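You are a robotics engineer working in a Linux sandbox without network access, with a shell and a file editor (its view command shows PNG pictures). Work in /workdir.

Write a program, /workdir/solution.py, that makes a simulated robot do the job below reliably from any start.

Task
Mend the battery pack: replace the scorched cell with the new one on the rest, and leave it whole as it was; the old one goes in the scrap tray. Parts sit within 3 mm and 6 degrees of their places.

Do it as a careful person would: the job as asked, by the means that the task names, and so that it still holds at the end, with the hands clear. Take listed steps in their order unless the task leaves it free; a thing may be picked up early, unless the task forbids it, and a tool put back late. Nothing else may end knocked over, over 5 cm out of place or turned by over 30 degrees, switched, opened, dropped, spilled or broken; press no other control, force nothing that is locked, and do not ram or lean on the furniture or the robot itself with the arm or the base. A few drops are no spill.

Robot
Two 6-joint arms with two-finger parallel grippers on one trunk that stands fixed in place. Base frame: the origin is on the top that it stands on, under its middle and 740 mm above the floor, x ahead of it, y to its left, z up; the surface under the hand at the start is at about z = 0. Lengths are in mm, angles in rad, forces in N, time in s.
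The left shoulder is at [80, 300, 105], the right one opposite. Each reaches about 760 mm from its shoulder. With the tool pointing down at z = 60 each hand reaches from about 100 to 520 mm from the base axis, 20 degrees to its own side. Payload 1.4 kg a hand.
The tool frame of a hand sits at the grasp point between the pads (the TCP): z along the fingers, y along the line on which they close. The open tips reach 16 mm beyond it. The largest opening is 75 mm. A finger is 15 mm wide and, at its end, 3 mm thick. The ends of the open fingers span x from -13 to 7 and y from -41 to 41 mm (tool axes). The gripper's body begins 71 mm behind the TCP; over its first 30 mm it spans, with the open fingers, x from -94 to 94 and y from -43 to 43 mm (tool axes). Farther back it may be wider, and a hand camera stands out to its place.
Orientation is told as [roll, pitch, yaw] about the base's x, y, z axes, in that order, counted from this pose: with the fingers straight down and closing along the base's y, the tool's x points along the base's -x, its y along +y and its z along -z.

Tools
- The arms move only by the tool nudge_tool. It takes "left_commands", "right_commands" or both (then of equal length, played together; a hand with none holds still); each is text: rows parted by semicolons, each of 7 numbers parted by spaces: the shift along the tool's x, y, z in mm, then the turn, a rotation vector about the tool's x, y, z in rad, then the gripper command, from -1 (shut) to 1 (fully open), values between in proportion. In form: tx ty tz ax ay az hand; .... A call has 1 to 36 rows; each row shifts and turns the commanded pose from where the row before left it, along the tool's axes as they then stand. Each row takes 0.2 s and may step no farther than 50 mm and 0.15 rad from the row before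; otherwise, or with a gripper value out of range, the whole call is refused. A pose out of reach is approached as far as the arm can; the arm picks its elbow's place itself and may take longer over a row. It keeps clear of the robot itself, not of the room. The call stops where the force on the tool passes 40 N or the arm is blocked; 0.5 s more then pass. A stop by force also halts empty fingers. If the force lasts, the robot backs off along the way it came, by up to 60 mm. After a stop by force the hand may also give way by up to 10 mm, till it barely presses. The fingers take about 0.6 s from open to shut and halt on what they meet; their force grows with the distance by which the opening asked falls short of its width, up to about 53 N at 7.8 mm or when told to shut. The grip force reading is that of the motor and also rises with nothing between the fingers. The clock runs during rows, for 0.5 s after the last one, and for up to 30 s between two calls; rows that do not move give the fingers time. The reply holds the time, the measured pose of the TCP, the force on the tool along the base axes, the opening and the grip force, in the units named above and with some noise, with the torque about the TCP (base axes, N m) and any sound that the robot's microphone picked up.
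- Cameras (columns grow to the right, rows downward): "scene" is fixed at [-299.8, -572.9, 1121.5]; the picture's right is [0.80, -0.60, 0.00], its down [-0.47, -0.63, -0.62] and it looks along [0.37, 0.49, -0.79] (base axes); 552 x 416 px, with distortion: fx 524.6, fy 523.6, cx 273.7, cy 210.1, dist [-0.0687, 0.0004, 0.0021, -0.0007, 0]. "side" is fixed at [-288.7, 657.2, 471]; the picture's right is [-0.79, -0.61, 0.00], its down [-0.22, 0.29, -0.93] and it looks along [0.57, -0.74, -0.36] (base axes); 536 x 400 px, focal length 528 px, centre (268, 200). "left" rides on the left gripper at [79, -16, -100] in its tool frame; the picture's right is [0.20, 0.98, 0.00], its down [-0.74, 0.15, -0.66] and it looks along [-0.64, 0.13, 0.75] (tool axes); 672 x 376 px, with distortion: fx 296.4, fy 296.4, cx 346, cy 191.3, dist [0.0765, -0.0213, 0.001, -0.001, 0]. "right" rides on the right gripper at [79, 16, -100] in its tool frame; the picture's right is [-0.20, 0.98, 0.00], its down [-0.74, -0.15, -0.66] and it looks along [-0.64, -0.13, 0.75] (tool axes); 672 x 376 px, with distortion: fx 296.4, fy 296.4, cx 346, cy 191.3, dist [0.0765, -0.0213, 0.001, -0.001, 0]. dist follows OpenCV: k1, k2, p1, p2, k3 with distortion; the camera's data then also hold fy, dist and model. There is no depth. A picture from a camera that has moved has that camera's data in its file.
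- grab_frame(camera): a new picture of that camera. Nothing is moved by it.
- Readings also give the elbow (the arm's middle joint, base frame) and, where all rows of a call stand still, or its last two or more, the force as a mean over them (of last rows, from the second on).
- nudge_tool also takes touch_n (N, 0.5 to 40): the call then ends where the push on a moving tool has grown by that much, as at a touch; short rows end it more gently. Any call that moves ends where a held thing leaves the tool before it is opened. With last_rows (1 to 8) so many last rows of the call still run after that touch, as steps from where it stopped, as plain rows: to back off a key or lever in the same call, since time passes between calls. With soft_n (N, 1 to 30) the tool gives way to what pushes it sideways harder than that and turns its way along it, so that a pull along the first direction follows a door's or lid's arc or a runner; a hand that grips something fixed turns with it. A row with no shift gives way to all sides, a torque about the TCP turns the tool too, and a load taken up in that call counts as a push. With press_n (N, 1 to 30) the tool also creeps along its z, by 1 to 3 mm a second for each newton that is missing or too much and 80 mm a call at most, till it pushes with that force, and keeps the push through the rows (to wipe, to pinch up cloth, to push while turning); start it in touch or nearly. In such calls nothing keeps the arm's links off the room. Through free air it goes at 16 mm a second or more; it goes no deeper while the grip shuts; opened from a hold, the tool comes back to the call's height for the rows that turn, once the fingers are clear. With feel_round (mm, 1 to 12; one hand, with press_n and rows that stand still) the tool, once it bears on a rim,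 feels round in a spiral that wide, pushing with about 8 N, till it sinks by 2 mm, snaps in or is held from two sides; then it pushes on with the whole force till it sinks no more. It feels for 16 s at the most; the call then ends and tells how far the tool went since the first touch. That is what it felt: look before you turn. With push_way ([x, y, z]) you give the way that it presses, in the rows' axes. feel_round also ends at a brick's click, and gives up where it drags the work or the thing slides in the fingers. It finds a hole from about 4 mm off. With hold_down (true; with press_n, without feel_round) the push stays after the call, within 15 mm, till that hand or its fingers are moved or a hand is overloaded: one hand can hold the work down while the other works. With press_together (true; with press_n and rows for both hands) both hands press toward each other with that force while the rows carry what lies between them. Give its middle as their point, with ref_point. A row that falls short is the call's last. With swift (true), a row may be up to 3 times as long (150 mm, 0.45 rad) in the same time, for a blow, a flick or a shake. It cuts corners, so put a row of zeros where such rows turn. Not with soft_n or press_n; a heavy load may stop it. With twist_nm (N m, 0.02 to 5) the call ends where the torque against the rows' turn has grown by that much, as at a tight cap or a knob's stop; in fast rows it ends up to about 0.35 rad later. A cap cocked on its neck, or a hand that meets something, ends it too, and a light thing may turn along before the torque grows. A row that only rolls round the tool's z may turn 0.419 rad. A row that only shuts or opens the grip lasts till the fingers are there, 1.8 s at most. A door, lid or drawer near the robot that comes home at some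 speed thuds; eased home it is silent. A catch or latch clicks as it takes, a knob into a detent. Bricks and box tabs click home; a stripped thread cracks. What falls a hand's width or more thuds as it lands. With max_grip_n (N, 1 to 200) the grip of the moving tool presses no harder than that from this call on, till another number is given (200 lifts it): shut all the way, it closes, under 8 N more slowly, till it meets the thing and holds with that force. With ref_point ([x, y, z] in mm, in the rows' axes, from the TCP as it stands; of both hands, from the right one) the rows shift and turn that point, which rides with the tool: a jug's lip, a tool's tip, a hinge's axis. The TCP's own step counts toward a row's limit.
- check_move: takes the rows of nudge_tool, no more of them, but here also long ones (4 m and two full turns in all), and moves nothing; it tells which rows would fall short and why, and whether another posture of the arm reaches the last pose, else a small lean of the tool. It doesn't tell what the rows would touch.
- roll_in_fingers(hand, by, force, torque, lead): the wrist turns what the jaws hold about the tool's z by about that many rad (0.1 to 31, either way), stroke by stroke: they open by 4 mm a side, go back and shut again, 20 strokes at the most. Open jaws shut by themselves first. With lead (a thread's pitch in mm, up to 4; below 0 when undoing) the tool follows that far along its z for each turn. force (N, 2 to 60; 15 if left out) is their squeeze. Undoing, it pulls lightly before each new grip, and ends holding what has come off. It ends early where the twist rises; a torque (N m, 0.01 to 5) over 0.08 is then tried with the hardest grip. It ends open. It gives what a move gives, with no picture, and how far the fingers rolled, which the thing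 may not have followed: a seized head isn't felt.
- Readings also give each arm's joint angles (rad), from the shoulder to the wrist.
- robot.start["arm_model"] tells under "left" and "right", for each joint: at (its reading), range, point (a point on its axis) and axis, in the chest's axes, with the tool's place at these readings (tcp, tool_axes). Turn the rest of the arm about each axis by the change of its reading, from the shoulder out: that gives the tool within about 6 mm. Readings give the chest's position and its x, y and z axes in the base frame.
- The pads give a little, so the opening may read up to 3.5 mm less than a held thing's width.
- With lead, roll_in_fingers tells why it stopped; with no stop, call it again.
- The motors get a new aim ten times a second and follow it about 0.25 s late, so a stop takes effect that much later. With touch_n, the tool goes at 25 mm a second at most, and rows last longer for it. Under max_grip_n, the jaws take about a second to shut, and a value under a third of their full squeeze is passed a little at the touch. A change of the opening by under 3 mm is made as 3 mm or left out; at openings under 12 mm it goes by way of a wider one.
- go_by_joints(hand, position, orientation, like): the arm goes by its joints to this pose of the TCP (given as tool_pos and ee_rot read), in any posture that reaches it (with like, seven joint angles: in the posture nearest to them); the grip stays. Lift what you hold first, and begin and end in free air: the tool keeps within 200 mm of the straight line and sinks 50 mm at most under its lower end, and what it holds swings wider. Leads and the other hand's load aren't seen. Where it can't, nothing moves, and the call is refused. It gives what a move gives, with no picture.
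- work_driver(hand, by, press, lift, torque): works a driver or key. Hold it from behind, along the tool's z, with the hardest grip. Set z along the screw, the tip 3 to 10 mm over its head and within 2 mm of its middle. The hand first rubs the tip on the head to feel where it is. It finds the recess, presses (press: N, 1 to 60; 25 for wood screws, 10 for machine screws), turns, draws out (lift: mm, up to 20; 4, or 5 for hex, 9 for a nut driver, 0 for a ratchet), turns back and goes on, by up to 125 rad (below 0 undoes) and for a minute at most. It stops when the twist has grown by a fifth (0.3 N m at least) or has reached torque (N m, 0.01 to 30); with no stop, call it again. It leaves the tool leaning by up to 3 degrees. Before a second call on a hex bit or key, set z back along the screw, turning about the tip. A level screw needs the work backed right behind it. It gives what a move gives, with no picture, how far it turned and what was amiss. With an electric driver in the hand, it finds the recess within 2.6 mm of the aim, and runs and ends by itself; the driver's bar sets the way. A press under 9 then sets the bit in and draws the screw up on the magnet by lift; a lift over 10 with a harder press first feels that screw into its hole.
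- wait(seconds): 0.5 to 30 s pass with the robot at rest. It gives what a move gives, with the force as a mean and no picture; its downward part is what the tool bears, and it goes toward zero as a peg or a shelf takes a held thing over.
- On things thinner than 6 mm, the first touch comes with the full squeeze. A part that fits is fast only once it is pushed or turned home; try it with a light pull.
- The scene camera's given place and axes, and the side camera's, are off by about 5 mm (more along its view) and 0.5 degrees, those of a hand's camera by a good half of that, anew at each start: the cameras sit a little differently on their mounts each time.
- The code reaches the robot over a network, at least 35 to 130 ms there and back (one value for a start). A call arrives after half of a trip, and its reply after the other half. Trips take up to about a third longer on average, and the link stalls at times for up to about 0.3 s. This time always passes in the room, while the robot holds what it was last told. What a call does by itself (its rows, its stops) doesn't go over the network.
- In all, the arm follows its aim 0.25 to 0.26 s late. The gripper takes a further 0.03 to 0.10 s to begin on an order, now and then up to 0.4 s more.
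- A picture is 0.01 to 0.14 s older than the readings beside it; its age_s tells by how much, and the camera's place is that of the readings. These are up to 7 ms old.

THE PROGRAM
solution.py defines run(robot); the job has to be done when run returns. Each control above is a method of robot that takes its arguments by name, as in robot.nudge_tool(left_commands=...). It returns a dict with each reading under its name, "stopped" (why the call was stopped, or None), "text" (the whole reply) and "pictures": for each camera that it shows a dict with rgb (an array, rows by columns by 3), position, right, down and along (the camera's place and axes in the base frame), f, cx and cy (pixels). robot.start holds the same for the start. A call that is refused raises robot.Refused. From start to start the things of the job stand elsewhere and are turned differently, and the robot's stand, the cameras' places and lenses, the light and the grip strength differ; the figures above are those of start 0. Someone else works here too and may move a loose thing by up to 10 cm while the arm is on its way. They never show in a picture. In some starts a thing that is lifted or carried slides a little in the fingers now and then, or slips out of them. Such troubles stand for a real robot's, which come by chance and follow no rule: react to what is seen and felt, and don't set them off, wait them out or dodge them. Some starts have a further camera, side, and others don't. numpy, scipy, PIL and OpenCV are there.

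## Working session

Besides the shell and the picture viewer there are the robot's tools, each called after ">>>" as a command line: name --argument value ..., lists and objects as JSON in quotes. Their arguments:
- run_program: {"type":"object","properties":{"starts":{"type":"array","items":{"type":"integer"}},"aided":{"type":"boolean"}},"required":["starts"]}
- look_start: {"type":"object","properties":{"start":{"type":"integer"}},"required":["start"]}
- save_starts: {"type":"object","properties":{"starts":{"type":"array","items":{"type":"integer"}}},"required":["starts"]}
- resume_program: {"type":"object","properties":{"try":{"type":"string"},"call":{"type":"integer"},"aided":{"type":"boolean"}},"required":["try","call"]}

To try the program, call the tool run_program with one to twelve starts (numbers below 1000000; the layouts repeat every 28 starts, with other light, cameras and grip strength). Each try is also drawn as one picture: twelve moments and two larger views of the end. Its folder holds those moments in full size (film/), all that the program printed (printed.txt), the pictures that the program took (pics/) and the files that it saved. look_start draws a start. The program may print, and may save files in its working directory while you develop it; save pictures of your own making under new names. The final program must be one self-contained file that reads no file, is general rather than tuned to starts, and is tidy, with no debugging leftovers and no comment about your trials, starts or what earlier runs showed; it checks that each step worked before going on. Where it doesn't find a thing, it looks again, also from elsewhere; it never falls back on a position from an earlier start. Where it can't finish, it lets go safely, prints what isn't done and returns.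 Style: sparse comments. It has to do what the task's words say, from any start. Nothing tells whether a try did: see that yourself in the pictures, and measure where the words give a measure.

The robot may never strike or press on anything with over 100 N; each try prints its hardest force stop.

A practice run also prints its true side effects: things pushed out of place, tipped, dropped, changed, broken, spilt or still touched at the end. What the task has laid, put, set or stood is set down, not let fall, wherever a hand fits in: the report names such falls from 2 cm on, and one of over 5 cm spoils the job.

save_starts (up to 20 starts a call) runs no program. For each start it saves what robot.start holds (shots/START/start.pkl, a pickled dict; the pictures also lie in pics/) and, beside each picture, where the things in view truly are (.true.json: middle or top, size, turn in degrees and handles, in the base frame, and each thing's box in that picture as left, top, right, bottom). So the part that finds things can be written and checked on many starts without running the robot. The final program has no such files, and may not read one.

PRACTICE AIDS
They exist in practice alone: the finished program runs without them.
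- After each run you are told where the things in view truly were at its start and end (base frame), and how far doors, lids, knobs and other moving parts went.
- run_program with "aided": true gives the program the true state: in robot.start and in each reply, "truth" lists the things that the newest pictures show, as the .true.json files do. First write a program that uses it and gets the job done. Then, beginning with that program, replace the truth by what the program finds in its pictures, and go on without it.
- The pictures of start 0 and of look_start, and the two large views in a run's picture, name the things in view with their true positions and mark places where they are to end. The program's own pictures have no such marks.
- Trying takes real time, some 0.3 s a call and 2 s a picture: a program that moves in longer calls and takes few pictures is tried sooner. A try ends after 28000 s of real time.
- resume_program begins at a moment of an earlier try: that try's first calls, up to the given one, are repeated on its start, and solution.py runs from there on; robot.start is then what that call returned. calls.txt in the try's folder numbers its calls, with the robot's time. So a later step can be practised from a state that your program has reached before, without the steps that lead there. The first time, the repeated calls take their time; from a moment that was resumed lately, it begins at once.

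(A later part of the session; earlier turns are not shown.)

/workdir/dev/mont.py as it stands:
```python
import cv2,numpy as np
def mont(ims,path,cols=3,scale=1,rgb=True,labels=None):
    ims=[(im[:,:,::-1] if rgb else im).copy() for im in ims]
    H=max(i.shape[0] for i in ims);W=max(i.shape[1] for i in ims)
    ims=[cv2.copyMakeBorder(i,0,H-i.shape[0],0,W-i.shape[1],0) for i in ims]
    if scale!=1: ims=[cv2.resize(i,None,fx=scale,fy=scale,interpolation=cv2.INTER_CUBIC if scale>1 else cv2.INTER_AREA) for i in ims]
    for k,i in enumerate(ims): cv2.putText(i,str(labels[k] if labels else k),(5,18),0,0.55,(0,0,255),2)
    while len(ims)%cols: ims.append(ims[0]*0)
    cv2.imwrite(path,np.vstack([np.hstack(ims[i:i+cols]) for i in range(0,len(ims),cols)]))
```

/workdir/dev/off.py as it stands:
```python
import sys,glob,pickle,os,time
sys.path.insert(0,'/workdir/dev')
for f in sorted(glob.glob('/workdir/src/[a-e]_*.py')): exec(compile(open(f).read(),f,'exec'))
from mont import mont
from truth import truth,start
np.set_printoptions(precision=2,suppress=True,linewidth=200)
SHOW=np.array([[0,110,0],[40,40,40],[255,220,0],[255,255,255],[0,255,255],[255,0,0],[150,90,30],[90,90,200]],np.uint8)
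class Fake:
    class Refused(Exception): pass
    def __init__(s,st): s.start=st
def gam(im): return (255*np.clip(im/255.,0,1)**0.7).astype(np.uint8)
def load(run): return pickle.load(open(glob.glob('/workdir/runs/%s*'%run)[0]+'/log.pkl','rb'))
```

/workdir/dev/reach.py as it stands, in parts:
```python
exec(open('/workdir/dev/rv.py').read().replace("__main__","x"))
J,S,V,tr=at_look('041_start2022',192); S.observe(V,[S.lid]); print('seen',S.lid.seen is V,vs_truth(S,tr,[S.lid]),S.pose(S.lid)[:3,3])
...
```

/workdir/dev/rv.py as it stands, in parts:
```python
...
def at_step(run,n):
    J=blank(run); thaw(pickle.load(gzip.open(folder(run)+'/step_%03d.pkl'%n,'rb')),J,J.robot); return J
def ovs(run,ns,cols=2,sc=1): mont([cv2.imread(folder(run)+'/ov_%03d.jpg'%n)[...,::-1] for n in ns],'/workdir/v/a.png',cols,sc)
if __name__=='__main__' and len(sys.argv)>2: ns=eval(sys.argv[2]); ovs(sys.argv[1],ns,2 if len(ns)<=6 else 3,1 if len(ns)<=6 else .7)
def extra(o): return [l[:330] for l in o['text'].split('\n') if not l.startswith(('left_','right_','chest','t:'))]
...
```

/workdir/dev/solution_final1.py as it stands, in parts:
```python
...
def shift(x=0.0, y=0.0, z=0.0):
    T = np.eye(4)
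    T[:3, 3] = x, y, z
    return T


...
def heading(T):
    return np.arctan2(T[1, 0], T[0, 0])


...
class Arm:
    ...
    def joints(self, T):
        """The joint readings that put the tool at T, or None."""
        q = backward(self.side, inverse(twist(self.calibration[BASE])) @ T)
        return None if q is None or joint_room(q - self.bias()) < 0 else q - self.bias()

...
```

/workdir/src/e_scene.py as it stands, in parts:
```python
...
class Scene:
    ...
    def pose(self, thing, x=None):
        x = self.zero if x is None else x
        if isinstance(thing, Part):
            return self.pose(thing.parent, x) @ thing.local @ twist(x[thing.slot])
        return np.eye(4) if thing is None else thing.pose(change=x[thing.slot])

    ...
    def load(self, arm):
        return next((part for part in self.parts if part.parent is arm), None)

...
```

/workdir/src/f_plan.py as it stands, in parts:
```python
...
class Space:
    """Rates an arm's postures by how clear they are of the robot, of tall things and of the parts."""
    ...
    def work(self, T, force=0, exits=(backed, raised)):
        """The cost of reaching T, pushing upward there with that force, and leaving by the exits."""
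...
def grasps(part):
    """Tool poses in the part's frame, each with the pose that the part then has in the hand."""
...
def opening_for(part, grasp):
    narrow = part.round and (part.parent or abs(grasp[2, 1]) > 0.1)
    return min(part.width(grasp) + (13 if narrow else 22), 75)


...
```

```bash
cd /workdir; sed -n 1,60p dev/p2.py | cut -c1-220 | grep -n "def fake" -A14 | head -24; grep -h "close_on.*new cell" -A3 runs/035_start21/notes.txt | cut -c1-150 | head -8; python3 - <<'E'
import json,glob
T={}
for f in glob.glob('shots/21/pics/*.true.json'):
    for t in json.load(open(f)) if isinstance(json.load(open(f)),list) else json.load(open(f))['things']:
        if 'centre' in t: T[t['name']]=(t['centre'],t['yaw'])
print(T)
E
```

```text
151 363.1 close_on right new cell T(8,-3,11|10,t36) 30
151 363.1 hover right new cell T(8,-3,11|10,t36)
153 368.1   look r new cell OK [ 0.8 -1.2 -1.8] [-0.1  0.4  0.8] new  0.86 0.2s new(-2,-10,-2|-1)
153 368.1 descend right new cell T(8,-3,11|10,t36) 22 1.2
--
175 405.3 close_on left new cell T(4,-0,12|-0,t8) 39.8
175 405.3 hover left new cell T(4,-0,12|-0,t8)
177 409.4   look l new cell OK [ 3.4  0.6 -0.7] [ 0.1 -0.4  0.1] scra 1.00; scor 0.85; new  0.88 0.3s new(0,-0,-0|-1)
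{'battery shell': ([376.0, 57.0, 8.0], 174.0), 'cell': ([653.0, -138.0, 9.0], -141.0), 'battery lid': ([377.0, 64.0, 15.0], 174.0), 'lid clip': ([274.0, 75.0, 15.0], 174.0), 'leaflet': ([558.0, -295.0, 133.0], 179.0), 'scrap tray': ([350.0, -98.0, 14.0], 155.0)}
```

```bash
cd /workdir; cat dev/p2.py | cut -c1-200 | head -30; cat > dev/r21.py <<'E'
exec(open('/workdir/dev/rv.py').read().replace("__main__","x"))
J=at_step('035_start21',151); S=J.scene; pose=S.pose(S.new); print(pose[:3,3],np.degrees(heading(pose)))
for dx in (-20,-10,0,5,10,15,20,30):
    P=shift(dx)@pose; n=0; best=[]
    for arm in S.arms[1:]:
        sp=Space(S,arm,0,S.shell,alone=True,without=S.new)
        for g,l in grasps(S.new):
            sp.width=opening_for(S.new,g); q=arm.joints(P@g)
            if q is not None: best.append(round(sp.work(P@g),1))
    print(dx,len(best),sorted(best)[:5])
E
python3 dev/r21.py 2>&1 | tail -12
```

```text
# kinematic dry run of the task logic
exec(open('/workdir/dev/p1.py').read().split("if __name__")[0].replace("exec(open('/workdir/dev/off.py').read().replace('[a-e]_','[a-f]_'))","exec(open('/workdir/dev/off.py').read().replace('[a-e]_','
import traceback
ROWS=[0]; LOG=[]
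def follow(s,path,pace=30,free=True):
    P=[s.pose(q)[:3,3] for q in [s.q]+list(path)]; ROWS[0]+=norm(np.diff(P,axis=0)).sum()/pace+6; s.q=path[-1].copy(); s.force=0; s.width=s.held_width or s.opening
Arm.follow=follow
Arm.send=lambda s,*a,**k:None
Arm.settle=lambda s,*a,**k:True
def dip(s,d,rows=3): s.q=s.q+np.eye(6)[1]*d/-jacobian(s.side,s.q)[2,1]
Arm.dip=dip
def push(s,f,q=None,rows=3):
    s.force=f
    if f<-33 and not s.weight_ or f>15: LOG.append('%.0fN'%(np.sign(f)*35*s.pushing(s.q,np.sign(f)*35)[1]))
    if f>14: s.q=s.joints(raised(s.pose(),25))
    if f<-20: s.sounds='snap'
Arm.push=push; Arm.weight_=0
h0=Job.hold_down
def hd(s,arm,part,hold,o):
    if not o: LOG.append('press%s%s'%(arm.name[0],ang(part.local@hold)))
    LOG.append('@%.0f'%apply(part.local@hold,[0,0,12])[0]); h0(s,arm,part,hold,o)
Job.hold_down=hd
def grip(s,o): s.opening=o; s.width=o or s.expect; s.held_width=0 if o else s.width
Arm.grip=grip
Arm.reset_aim=lambda s:setattr(s,'in_step',True)
g0=Job.close_on
def grasp(s,arm,part,g,o): arm.expect=part.width(g)-1; LOG.append('%s:%s%s'%(part.name[:3],arm.name[0],ang(g).replace(',+0)',')').replace(',-0)',')'))); g0(s,arm,part,g,o)
Job.close_on=grasp
l0=Job.lay_down
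def lay(s,arm,base,seat): T=s.scene.pose(base)@seat; LOG.append('>%.0f,%.0f|%.0f'%(*T[:2,3],np.degrees(heading(T)))); l0(s,arm,base,seat)
Traceback (most recent call last):
  File "/workdir/dev/r21.py", line 2, in <module>
    J=at_step('035_start21',151); S=J.scene; pose=S.pose(S.new); print(pose[:3,3],np.degrees(heading(pose)))
  File "<string>", line 18, in at_step
FileNotFoundError: [Errno 2] No such file or directory: '/workdir/runs/035_start21/step_151.pkl'
```

```bash
cd /workdir; ls; ls dev | head -80; wc -l src/*.py solution.py dev/solution_final1.py; cat build.sh
```

```text
__pycache__
build.sh
dev
pics
runs
shots
solution.py
src
start0
truth.txt
v
acc.py
cal.py
check.py
cm.py
data.py
e1.py
e10.py
e11.py
e12.py
e13.py
e14.py
e15.py
e2.py
e3.py
e4.py
e5.py
e6.py
e7.py
e8.py
e9.py
ed.py
exp.py
exp_lag.py
f1.py
f2.py
f3.py
g1.py
g2.py
g3.py
geo.py
h1.py
h2.py
h3.py
h4.py
h5.py
h6.py
h7.py
h8.py
id1.py
id2.py
id3.py
k1.py
kin.py
lay.py
lib0.py
lid.py
map.py
mont.py
moves.py
n.sh
off.py
p1.py
p2.py
p3.py
p4.py
pics.py
plot.py
presses.py
pulls.py
r21.py
reach.py
rv.py
s.sh
solution_032.py
solution_final1.py
sph.py
src_bak1
src_bak2
src_bak3
src_bak4
src_bak5
sun.py
sun0.pkl
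sun1.pkl
sun_r.py
sv.py
t1.pkl
t1.py
t2.pkl
t2.py
   123 src/a_base.py
   239 src/b_arm.py
   110 src/c_view.py
   110 src/d_parts.py
   401 src/e_scene.py
   327 src/f_plan.py
   610 src/g_task.py
  2058 solution.py
  1917 dev/solution_final1.py
  5895 total
#!/bin/bash
# usage: build.sh [final | resume FOLDER CALL]
cd /workdir; cat src/[a-g]_*.py > solution.py
if [ "$1" != final ]; then cat dev/tail.py >> solution.py; fi
if [ "$1" = resume ]; then sed -i "s/^RESUME = None/RESUME = ('$2', $3)/" solution.py; fi
python3 -m py_compile solution.py && wc -l solution.py
```

```bash
cd /workdir; cat dev/p2.py; cat dev/r21.py; cat dev/rv.py
```

```text
# kinematic dry run of the task logic
exec(open('/workdir/dev/p1.py').read().split("if __name__")[0].replace("exec(open('/workdir/dev/off.py').read().replace('[a-e]_','[a-f]_'))","exec(open('/workdir/dev/off.py').read().replace('[a-e]_','[a-g]_'))"))
import traceback
ROWS=[0]; LOG=[]
def follow(s,path,pace=30,free=True):
    P=[s.pose(q)[:3,3] for q in [s.q]+list(path)]; ROWS[0]+=norm(np.diff(P,axis=0)).sum()/pace+6; s.q=path[-1].copy(); s.force=0; s.width=s.held_width or s.opening
Arm.follow=follow
Arm.send=lambda s,*a,**k:None
Arm.settle=lambda s,*a,**k:True
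def dip(s,d,rows=3): s.q=s.q+np.eye(6)[1]*d/-jacobian(s.side,s.q)[2,1]
Arm.dip=dip
def push(s,f,q=None,rows=3):
    s.force=f
    if f<-33 and not s.weight_ or f>15: LOG.append('%.0fN'%(np.sign(f)*35*s.pushing(s.q,np.sign(f)*35)[1]))
    if f>14: s.q=s.joints(raised(s.pose(),25))
    if f<-20: s.sounds='snap'
Arm.push=push; Arm.weight_=0
h0=Job.hold_down
def hd(s,arm,part,hold,o):
    if not o: LOG.append('press%s%s'%(arm.name[0],ang(part.local@hold)))
    LOG.append('@%.0f'%apply(part.local@hold,[0,0,12])[0]); h0(s,arm,part,hold,o)
Job.hold_down=hd
def grip(s,o): s.opening=o; s.width=o or s.expect; s.held_width=0 if o else s.width
Arm.grip=grip
Arm.reset_aim=lambda s:setattr(s,'in_step',True)
g0=Job.close_on
def grasp(s,arm,part,g,o): arm.expect=part.width(g)-1; LOG.append('%s:%s%s'%(part.name[:3],arm.name[0],ang(g).replace(',+0)',')').replace(',-0)',')'))); g0(s,arm,part,g,o)
Job.close_on=grasp
l0=Job.lay_down
def lay(s,arm,base,seat): T=s.scene.pose(base)@seat; LOG.append('>%.0f,%.0f|%.0f'%(*T[:2,3],np.degrees(heading(T)))); l0(s,arm,base,seat)
Job.lay_down=lay
def look(s,arm,wanted=()):
    for p in wanted: s.scene.root(p).seen=p.seen=1
    return 1
Job.look=look
def inspect(s):
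    S=s.scene; s.view_of(S.pose(S.shell)[:3,3],[]); order=list(RNG.permutation(4)); f=np.pi*RNG.integers(2)
    for c,i in zip([S.old]+S.cells,order): c.seat=BAYS[i]@turn(Z,f); S.put(c,S.shell,c.seat,SEATED)
    S.new.seat=S.old.seat
Job.inspect=inspect
Job.survey=lambda s,*a:None
p0=Space.path
def path(s,goal):
    t=time.time(); p=p0(s,goal); w=max(s.cost(q) for q in p)
    if time.time()-t>.5 or w>2.5: LOG.append('[path %.1fs %.1f]'%(time.time()-t,w))
    return p
Space.path=path
for s in eval(sys.argv[1]):
    RNG=np.random.default_rng(s+(int(sys.argv[2]) if len(sys.argv)>2 else 0)); S=fake(s); J=Job(Fake(start(s))); J.scene,J.arms=S,S.arms; LOG.clear(); ROWS[0]=0; t=time.time()
    for p in S.parts: p.seen=1
    J.survey=lambda *a:None; J.robot.start.setdefault('pictures',None)
    try: J.run()
    except Exception: print(traceback.format_exc()[-700:])
    print(s,'%.0fs cpu, %.0fs moving'%(time.time()-t,ROWS[0]*.2),' '.join(LOG))
exec(open('/workdir/dev/rv.py').read().replace("__main__","x"))
J=at_step('035_start21',151); S=J.scene; pose=S.pose(S.new); print(pose[:3,3],np.degrees(heading(pose)))
for dx in (-20,-10,0,5,10,15,20,30):
    P=shift(dx)@pose; n=0; best=[]
    for arm in S.arms[1:]:
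        sp=Space(S,arm,0,S.shell,alone=True,without=S.new)
        for g,l in grasps(S.new):
            sp.width=opening_for(S.new,g); q=arm.joints(P@g)
            if q is not None: best.append(round(sp.work(P@g),1))
    print(dx,len(best),sorted(best)[:5])
# helpers to look into a run
import sys,glob,pickle,os,time
sys.path.insert(0,'/workdir/dev')
for f in sorted(glob.glob('/workdir/src/[a-g]_*.py')): exec(compile(open(f).read(),f,'exec'))
exec(open('/workdir/dev/tail.py').read())
from mont import mont
np.set_printoptions(precision=2,suppress=True,linewidth=200)
def folder(run): return sorted(glob.glob('/workdir/runs/%s*'%run))[0]
def calls(run): return {n:(k,kw,out) for n,k,kw,out in pickle.load(open(folder(run)+'/calls.pkl','rb'))}
class Fake:
    class Refused(Exception): pass
    def __init__(s,st): s.start=st
def blank(run): R=Fake(pickle.load(open(folder(run)+'/start.pkl','rb'))); return Job(R)
def at_look(run,n):
    J=blank(run); st,name,pic,tr=pickle.load(gzip.open(folder(run)+'/look_%03d.pkl'%n,'rb')); thaw(st,J,J.robot); a=J.arms[name=='right']
    return J,J.scene,View(pic,a),tr
def at_step(run,n):
    J=blank(run); thaw(pickle.load(gzip.open(folder(run)+'/step_%03d.pkl'%n,'rb')),J,J.robot); return J
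def ovs(run,ns,cols=2,sc=1): mont([cv2.imread(folder(run)+'/ov_%03d.jpg'%n)[...,::-1] for n in ns],'/workdir/v/a.png',cols,sc)
if __name__=='__main__' and len(sys.argv)>2: ns=eval(sys.argv[2]); ovs(sys.argv[1],ns,2 if len(ns)<=6 else 3,1 if len(ns)<=6 else .7)
def extra(o): return [l[:330] for l in o['text'].split('\n') if not l.startswith(('left_','right_','chest','t:'))]
def replay(run):
    """aim (as the rows add up from the last known pose) and reading per call"""
    C=calls(run); J=blank(run)
    for n,(k,kw,o) in C.items():
        if k=='nudge_tool' or k=='go_by_joints': yield n,k,kw,o,J.arms[('right_commands' in kw) or kw.get('hand')=='right']
def truth_at(run,n,words=('cell','clip','batt','tray')):
    tr=pickle.load(gzip.open(folder(run)+'/look_%03d.pkl'%n,'rb'))[3] or []
    return [(t['name'],t['centre'],t.get('yaw'),t.get('tilt')) for t in tr if 'centre' in t and any(w in t['name'] for w in words)]
```

```bash
cd /workdir; cat src/a_base.py src/b_arm.py
```

```text
"""Replaces the scorched cell of a battery pack, using both arms and their hand cameras."""
import contextlib
import itertools
import re

import cv2
import numpy as np
from scipy import ndimage
from scipy.spatial.transform import Rotation

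X, Y, Z = 0, 1, 2


class Setback(Exception):
    """A step did not work, but may be tried again."""


class Shortfall(Setback):
    """The robot ended a move short of its own body or of the other arm."""


# ---------------------------------------------------------------- geometry

def shift(x=0.0, y=0.0, z=0.0):
    T = np.eye(4)
    T[:3, 3] = x, y, z
    return T


def turn(axis, angle):
    T = np.eye(4)
    i, j = (axis + 1) % 3, (axis + 2) % 3
    T[i, i] = T[j, j] = np.cos(angle)
    T[j, i] = np.sin(angle)
    T[i, j] = -T[j, i]
    return T


def inverse(T):
    out = np.eye(4)
    out[:3, :3] = T[:3, :3].T
    out[:3, 3] = -T[:3, 3] @ T[:3, :3]
    return out


def apply(T, points):
    return np.asarray(points) @ T[:3, :3].T + T[:3, 3]


def twist(v):
    T = shift(*v[:3])
    T[:3, :3] = cv2.Rodrigues(np.array(v[3:], float))[0]
    return T


def offset(A, B):
    """The shift and rotation vector that lead from pose A to pose B, in A's axes."""
    D = inverse(A) @ B
    return np.r_[D[:3, 3], Rotation.from_matrix(D[:3, :3]).as_rotvec()]


def raised(T, height):
    return shift(z=height) @ T


def heading(T):
    return np.arctan2(T[1, 0], T[0, 0])


def norm(v):
    return np.linalg.norm(v, axis=-1)


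# ---------------------------------------------------------------- kinematics

DOWN = turn(Y, np.pi)
TO_TOOL = shift(166.3, 0, -44) @ turn(Y, np.pi / 2)
AXES = Z, Y, Y, Y, Z, X
LINKS = [shift(20), shift(z=264), shift(245, 0, 60), shift(74), shift()]
LOWER = np.array([-2.3, -1.53, -1.24, -1.53, -1.53, -2.05])
UPPER = np.array([2.3, 2.05, 1.48, 1.53, 1.53, 2.05])


def chain(side, q):
    """The frames of the six joints and of the tool."""
    frames = [shift(60, 300 * side, 105) @ turn(Z, q[0])]
    for link, axis, angle in zip(LINKS, AXES[1:], q[1:]):
        frames.append(frames[-1] @ link @ turn(axis, angle))
    return frames + [frames[-1] @ TO_TOOL]


def forward(side, q):
    return chain(side, q)[-1]


def jacobian(side, q, point=(0, 0, 0)):
    frames = chain(side, q)
    axes = np.array([F[:3, axis] for F, axis in zip(frames, AXES)])
    levers = apply(frames[-1], point) - [F[:3, 3] for F in frames[:6]]
    return np.vstack([np.cross(axes, levers).T, axes.T])


def backward(side, T):
    wrist = T @ inverse(TO_TOOL)
    w = wrist[:3, 3] - [60, 300 * side, 105]
    swing = np.arctan2(w[1], w[0])
    M = turn(Z, -swing) @ wrist
    pitch = np.arctan2(-M[2, 0], M[0, 0])
    out, up = np.hypot(w[0], w[1]) - 20 - 74 * np.cos(pitch), w[2] + 74 * np.sin(pitch)
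    reach = np.hypot(out, up)
    cosine = (264 ** 2 + reach ** 2 - 245 ** 2 - 60 ** 2) / (2 * 264 * reach)
    if abs(cosine) > 1:
        return None
    shoulder = np.arctan2(out, up) - np.arccos(cosine)
    forearm = np.arctan2(264 * np.cos(shoulder) - up, out - 264 * np.sin(shoulder)) + np.arctan2(60, 245)
    return np.array([swing, shoulder, forearm - shoulder, pitch - forearm,
                     np.arcsin(np.clip(M[1, 0], -1, 1)), np.arctan2(-M[1, 2], M[1, 1])])


def joint_room(q):
    return min((q - LOWER).min(), (UPPER - q).min())


# ---------------------------------------------------------------- moving a soft arm

STIFFNESS = np.array([80, 80, 80, 10, 10, 10]) * 1e3
FRICTION = np.array([7, 22, 19, 18, 20, 13]) * 1e-3
BACKLASH = np.array([2.7, 0.5, 0.0, 1.0, 2.0, 2.0]) * 1e-3
# An arm's calibration: joint offsets, posture-bound joint errors, backlash, base pose, camera mount.
OFFSETS, DRIFT, SLACK, BASE, MOUNT = (slice(i, i + 6) for i in range(0, 30, 6))
CALIBRATION_SPREAD = np.r_[[0.02] * 3, [0.06] * 3, np.array([1.2, 1.5, 1.5, 4, 3, 2]) * 1e-3, [8e-4] * 6,
                           [5] * 3, [0.012] * 3, [2, 2, 3], [0.006] * 3]
FINGER = np.array([(-3, 1.5, 9, 7), (-5, 3, -5, 11), (-8, 6, -22, 15), (-12, 10, -45, 21), (-38, 6, -50, 17),
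                   (-15, 12, -65, 24), (-66, 8, -68, 19)])
PALM = np.array([(-20, 18, -85, 30), (-20, -18, -85, 30), (-62, 16, -89, 30), (-62, -16, -89, 30),
                 (-42, 0, -125, 36), (-40, 0, -157, 36), (79, -16, -112, 26), (30, -8, -115, 15),
                 (-83, 0, -76, 14)] + [(x, y, -76, 14) for x in (-83, -46, -8) for y in (-31, 31)])
LIMBS = np.array([(5, 0, 50, 48), (-5, 0, 22, 52), (195, 0, 60, 38), (145, 0, 60, 38), (95, 0, 60, 38),
                  (45, 0, 50, 42), (0, 0, 0, 48), (0, 0, 195, 42), (0, 0, 130, 42), (0, 0, 65, 42)])
SPHERE_FRAMES = [6] * (2 * len(FINGER) + len(PALM)) + [4, 3, 2, 2, 2, 2, 2, 1, 1, 1]
# The robot counts an arm as blocked that lags much farther behind its aim than this.
LONGEST_LAG, WIDEST_LAG = 104, np.repeat([0.172, 0.33], 3)
JOINT_SETS = [list(s) for n in range(1, 7) for s in itertools.combinations(range(6), n)]


def read_pose(reply, name):
    roll, pitch, yaw = reply[name + '_ee_rot']
    return shift(*reply[name + '_tool_pos']) @ turn(Z, yaw) @ turn(Y, pitch) @ turn(X, roll) @ DOWN


class Arm:
    def __init__(self, robot, name, side):
        self.robot, self.name, self.side = robot, name, side
        self.calibration = np.zeros(30)
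        self.lead = np.array([FRICTION, -FRICTION])
        self.gap = np.zeros(6)
        self.q = self.aim = self.read_joints(robot.start)
        self.other, self.in_step = None, False
        self.width = self.opening = robot.start[name + '_gripper_width']
        self.sounds, self.gain = '', np.ones(3)
        self.held_width = self.weight = self.force = 0
        picture = robot.start['pictures'][name]
        u, _, v = np.linalg.svd(np.array([picture[k] for k in ('right', 'down', 'along')]).T)
        camera = shift(*picture['position'])
        camera[:3, :3] = u @ v
        self.mount = inverse(forward(side, self.q)) @ camera

    def read_joints(self, reply):
        r, s = reply[self.name + '_joint angles'], self.side
        q = np.array([-s * r[0], r[1], r[3] - np.pi / 2, r[4], s * (r[5] - np.pi / 2), -s * r[6]])
        T = forward(s, q)
        weights = np.repeat([1 / 0.15, 1 / 0.001], 3)
        error = (offset(T, read_pose(reply, self.name)).reshape(2, 3) @ T[:3, :3].T).ravel() * weights
        J = jacobian(s, q) * weights[:, None]
        return q + np.linalg.solve(J.T @ J + np.eye(6) / 0.0006 ** 2, J.T @ error)

    def refresh(self, reply):
        q = self.read_joints(reply)
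        self.gap = np.clip(self.gap + (q - self.q) / BACKLASH.max(), -1, 1)
        self.q, self.width = q, reply[self.name + '_gripper_width']
        self.sounds += str(reply.get('heard') or '')

    def bias(self, gap=None, change=0):
        c = self.calibration + change
        return c[OFFSETS] + c[DRIFT] - (BACKLASH + c[SLACK]) * (self.gap if gap is None else gap)

    def pose(self, q=None, gap=None, change=0):
        """Where the tool truly is at the joint readings q."""
        base = twist((self.calibration + change)[BASE])
        return base @ forward(self.side, (self.q if q is None else q) + self.bias(gap, change))

    def spheres(self, q=None, width=None):
        """Centres and radii that cover the arm: where it truly is, and where the robot takes it to be."""
        q = self.q if q is None else q
        frames = np.array([twist(self.calibration[BASE]) @ chain(self.side, q + self.bias()), chain(self.side, q)])
        finger = FINGER + [0, (self.width if width is None else width) / 2, 0, 0]
        balls = np.vstack([finger, finger * [1, -1, 1, 1], PALM * [1, self.side, 1, 1], LIMBS])
        spheres = (frames[:, SPHERE_FRAMES] @ (balls * [1, 1, 1, 0] + [0, 0, 0, 1])[..., None])[..., 0]
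        spheres[..., 3] = balls[:, 3]
        return spheres

    def joints(self, T):
        """The joint readings that put the tool at T, or None."""
        q = backward(self.side, inverse(twist(self.calibration[BASE])) @ T)
        return None if q is None or joint_room(q - self.bias()) < 0 else q - self.bias()

    def send(self, aims, still=1):
        """Commands joint aims as rows, and keeps account of the commanded pose that they add up to."""
        stops = [self.aim]
        for aim in np.clip(np.reshape(aims, (-1, 6)), LOWER, UPPER):
            step = offset(forward(self.side, stops[-1]), forward(self.side, aim))
            stops += list(np.linspace(stops[-1], aim, int(max(norm(step[:3]) / 42, norm(step[3:]) / 0.13)) + 2)[1:])
        stops += stops[-1:] * still
        for i in range(0, len(stops) - 1, 36):
            self.command(stops[i:i + 37])

    def command(self, stops):
        poses, grip = [forward(self.side, q) for q in stops], np.clip(self.opening / 37.5 - 1, -1, 1)
        rows = [offset(a, b) for a, b in zip(poses, poses[1:])]
        text = '; '.join(' '.join('%.5f' % v for v in (*row, grip)) for row in rows)
        try:
            reply = self.robot.nudge_tool(**{self.name + '_commands': text})
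        except self.robot.Refused:
            self.in_step = False
            raise Setback('the %s arm refused a move' % self.name) from None
        self.refresh(reply)
        self.other.refresh(reply)
        self.aim, lost = stops[-1], self.emptied()
        for arm in self, self.other:
            if reply['stopped'] or lost:
                arm.in_step = False
            if reply['stopped']:
                arm.aim, arm.force = arm.q, 0
        if lost and not reply['stopped']:
            self.aim, self.force = self.q + self.leading(0), 0
        if lost or reply['stopped']:
            raise Setback('the %s hand %s' % (self.name, 'lost its load' if lost else 'was held up'))
        if short := re.search(r'out of reach.*?row (\d+).*?short by ([\d.]+) mm', reply['text']):
            row = min(int(short[1]), len(rows))
            missing = min(1, float(short[2]) / (norm(rows[row - 1][:3]) + 0.1))
            self.aim, self.in_step = stops[row] + (stops[row - 1] - stops[row]) * missing, False
            raise Shortfall('the %s arm came too near the rest of the robot' % self.name)

    def reset_aim(self):
        """Makes the robot's commanded pose known again; needs free air."""
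        T = forward(self.side, np.clip(self.q, LOWER, UPPER))
        angles = Rotation.from_matrix((T @ DOWN)[:3, :3]).as_euler('xyz')
        try:
            self.refresh(self.robot.go_by_joints(hand=self.name, position=T[:3, 3].tolist(),
                                                 orientation=angles.tolist()))
            self.aim, self.in_step = backward(self.side, T), True
        except self.robot.Refused:
            pass

    def grip(self, opening):
        self.opening, self.held_width, self.weight = opening, 0, 0
        self.send([], still=4)
        self.held_width = self.width if opening == 0 else 0

    def emptied(self):
        return self.width < self.held_width - 5

    def let_go(self):
        """Opens the fingers, but not so far that they wedge themselves between walls."""
        width = self.width
        self.grip(min(width + 14, 75))
        if self.width < self.opening - 2:
            self.grip((width + self.width) / 2 + 0.7)

    def leading(self, way):
        """How far the aim has to lead each joint to move it up, down or, at way 0, not at all."""
        return self.lead.mean(0) + way * (self.lead[0] - self.lead[1]) / 2 + self.give(self.q, self.weight)

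    def give(self, q, force):
        return jacobian(self.side, q)[2] * force / STIFFNESS

    def learn_lead(self, way, extra=0):
        seen = np.clip((self.aim - self.q - self.give(self.q, self.weight) + extra) * way, 0, 2.5 * FRICTION) * way
        for j in np.flatnonzero(way * self.in_step):
            self.lead[int(way[j] < 0), j] += 0.35 * (seen[j] - self.lead[int(way[j] < 0), j])

    def follow(self, path, pace=30, free=True):
        """Runs through joint waypoints at about `pace` mm a row."""
        path = np.array([self.q] + list(path))
        poses = [forward(self.side, q) for q in path]
        steps = np.array([offset(a, b) for a, b in zip(poses, poses[1:])])
        along = np.r_[0, np.cumsum(np.maximum(norm(steps[:, :3]), 280 * norm(steps[:, 3:])) + 1e-6)]
        count = np.arange(int(along[-1] / pace) + 3) + 1
        speed = np.minimum(1, np.minimum(count / 2.5, count[::-1] / 4))
        marks = np.cumsum(speed) / speed.sum() * along[-1]
        stops = np.array([np.interp(marks, along, joint) for joint in path.T]).T
        rates = np.diff(stops, axis=0, prepend=[self.q])
        ways = np.clip(rates / (0.08 * abs(rates).max(1, keepdims=True) + 1e-4), -1, 1)
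        self.force = 0
        self.send(stops + self.leading(ways))
        way = np.trunc(ways[-1])
        self.gap = np.where(way != 0, way, self.gap)
        if free and along[-1] > 10:
            self.learn_lead(way)

    def line(self, goal, pace=20, free=True):
        start = self.pose()
        step = offset(start, goal)
        path = [self.joints(start @ twist(step * t)) for t in np.linspace(0, 1, int(norm(step[:3]) / 8) + 2)[1:]]
        if any(q is None for q in path):
            raise Setback('a pose is out of reach')
        self.follow(path, pace, free)

    def settle(self, goal, tolerance, points=((0, 0, 0),), tries=5):
        """Trims single joints till the given tool points are in place; the others rest on their friction."""
        def error():
            T = self.pose()
            spin = T[:3, :3] @ offset(T, goal)[3:]
            return (apply(goal, points) - apply(T, points)) * [1, 1, 0.4], spin * 25

        for _ in range(tries):
            gaps, spin = error()
            if max(norm(gaps).max(), norm(spin)) < tolerance:
                return True
            blocks = [jacobian(self.side, self.q + self.bias(), p) for p in points]
            J = np.vstack([b[:3] * [[1], [1], [0.4]] for b in blocks] + [blocks[0][3:] * 25])
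            wanted = np.r_[gaps.ravel(), spin]
            options = []
            for chosen in JOINT_SETS:
                step = np.zeros(6)
                step[chosen] = np.linalg.lstsq(J[:, chosen], wanted, rcond=None)[0]
                noise = np.sum((J[:, chosen] * 0.0007) ** 2) + np.sum((J * step * 0.12) ** 2)
                options.append((np.sum((wanted - J @ step) ** 2) + noise, step))
            step = min(options, key=lambda option: option[0])[1]
            way, before = np.sign(step), self.q
            step += abs(way) * (way - self.gap) * (BACKLASH + self.calibration[SLACK])
            self.send([self.q + step + self.leading(way) - way * 0.001])
            self.learn_lead(way, way * 0.002 * (way * (self.q - before) < 0.0007))
        gaps, spin = error()
        return max(norm(gaps).max(), norm(spin)) < tolerance

    def dip(self, depth, rows=3):
        """Goes down by the shoulder alone, which is more repeatable than a move of all joints."""
        way = np.eye(6)[1]
        step = way * depth / -jacobian(self.side, self.q)[2, 1]
        self.send([self.q + self.leading(way) + step * t for t in np.linspace(0, 1, rows + 1)])

    def pushing(self, q, force):
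        """The aim at which the tool, held up at q, pushes upward with that force, and the share that can be had."""
        give = self.give(q, force)
        lead = self.leading(0) + give + 0.5 * FRICTION * np.clip(give / 0.02, -1, 1)
        lag = norm(apply(forward(self.side, q + lead) - forward(self.side, q), [0, 0, -60]))
        room = np.minimum(np.where(lead > 0, UPPER - q, q - LOWER).clip(0) + 0.03, WIDEST_LAG)
        share = 1 / max(1, lag / LONGEST_LAG, (abs(lead) / room).max())
        return q + share * lead, share

    def push(self, force, q=None, rows=3):
        """Pushes as hard as asked, or else as hard as the robot allows."""
        aim, self.force = self.pushing(self.q if q is None else q, force)[0], force
        with contextlib.suppress(Shortfall):
            self.send(np.linspace(self.aim, aim, rows + 1)[1:])

    def ease_off(self):
        if self.force:
            self.send(np.linspace(self.aim, self.q + self.leading(0), 4)[1:])
            self.force = 0
```

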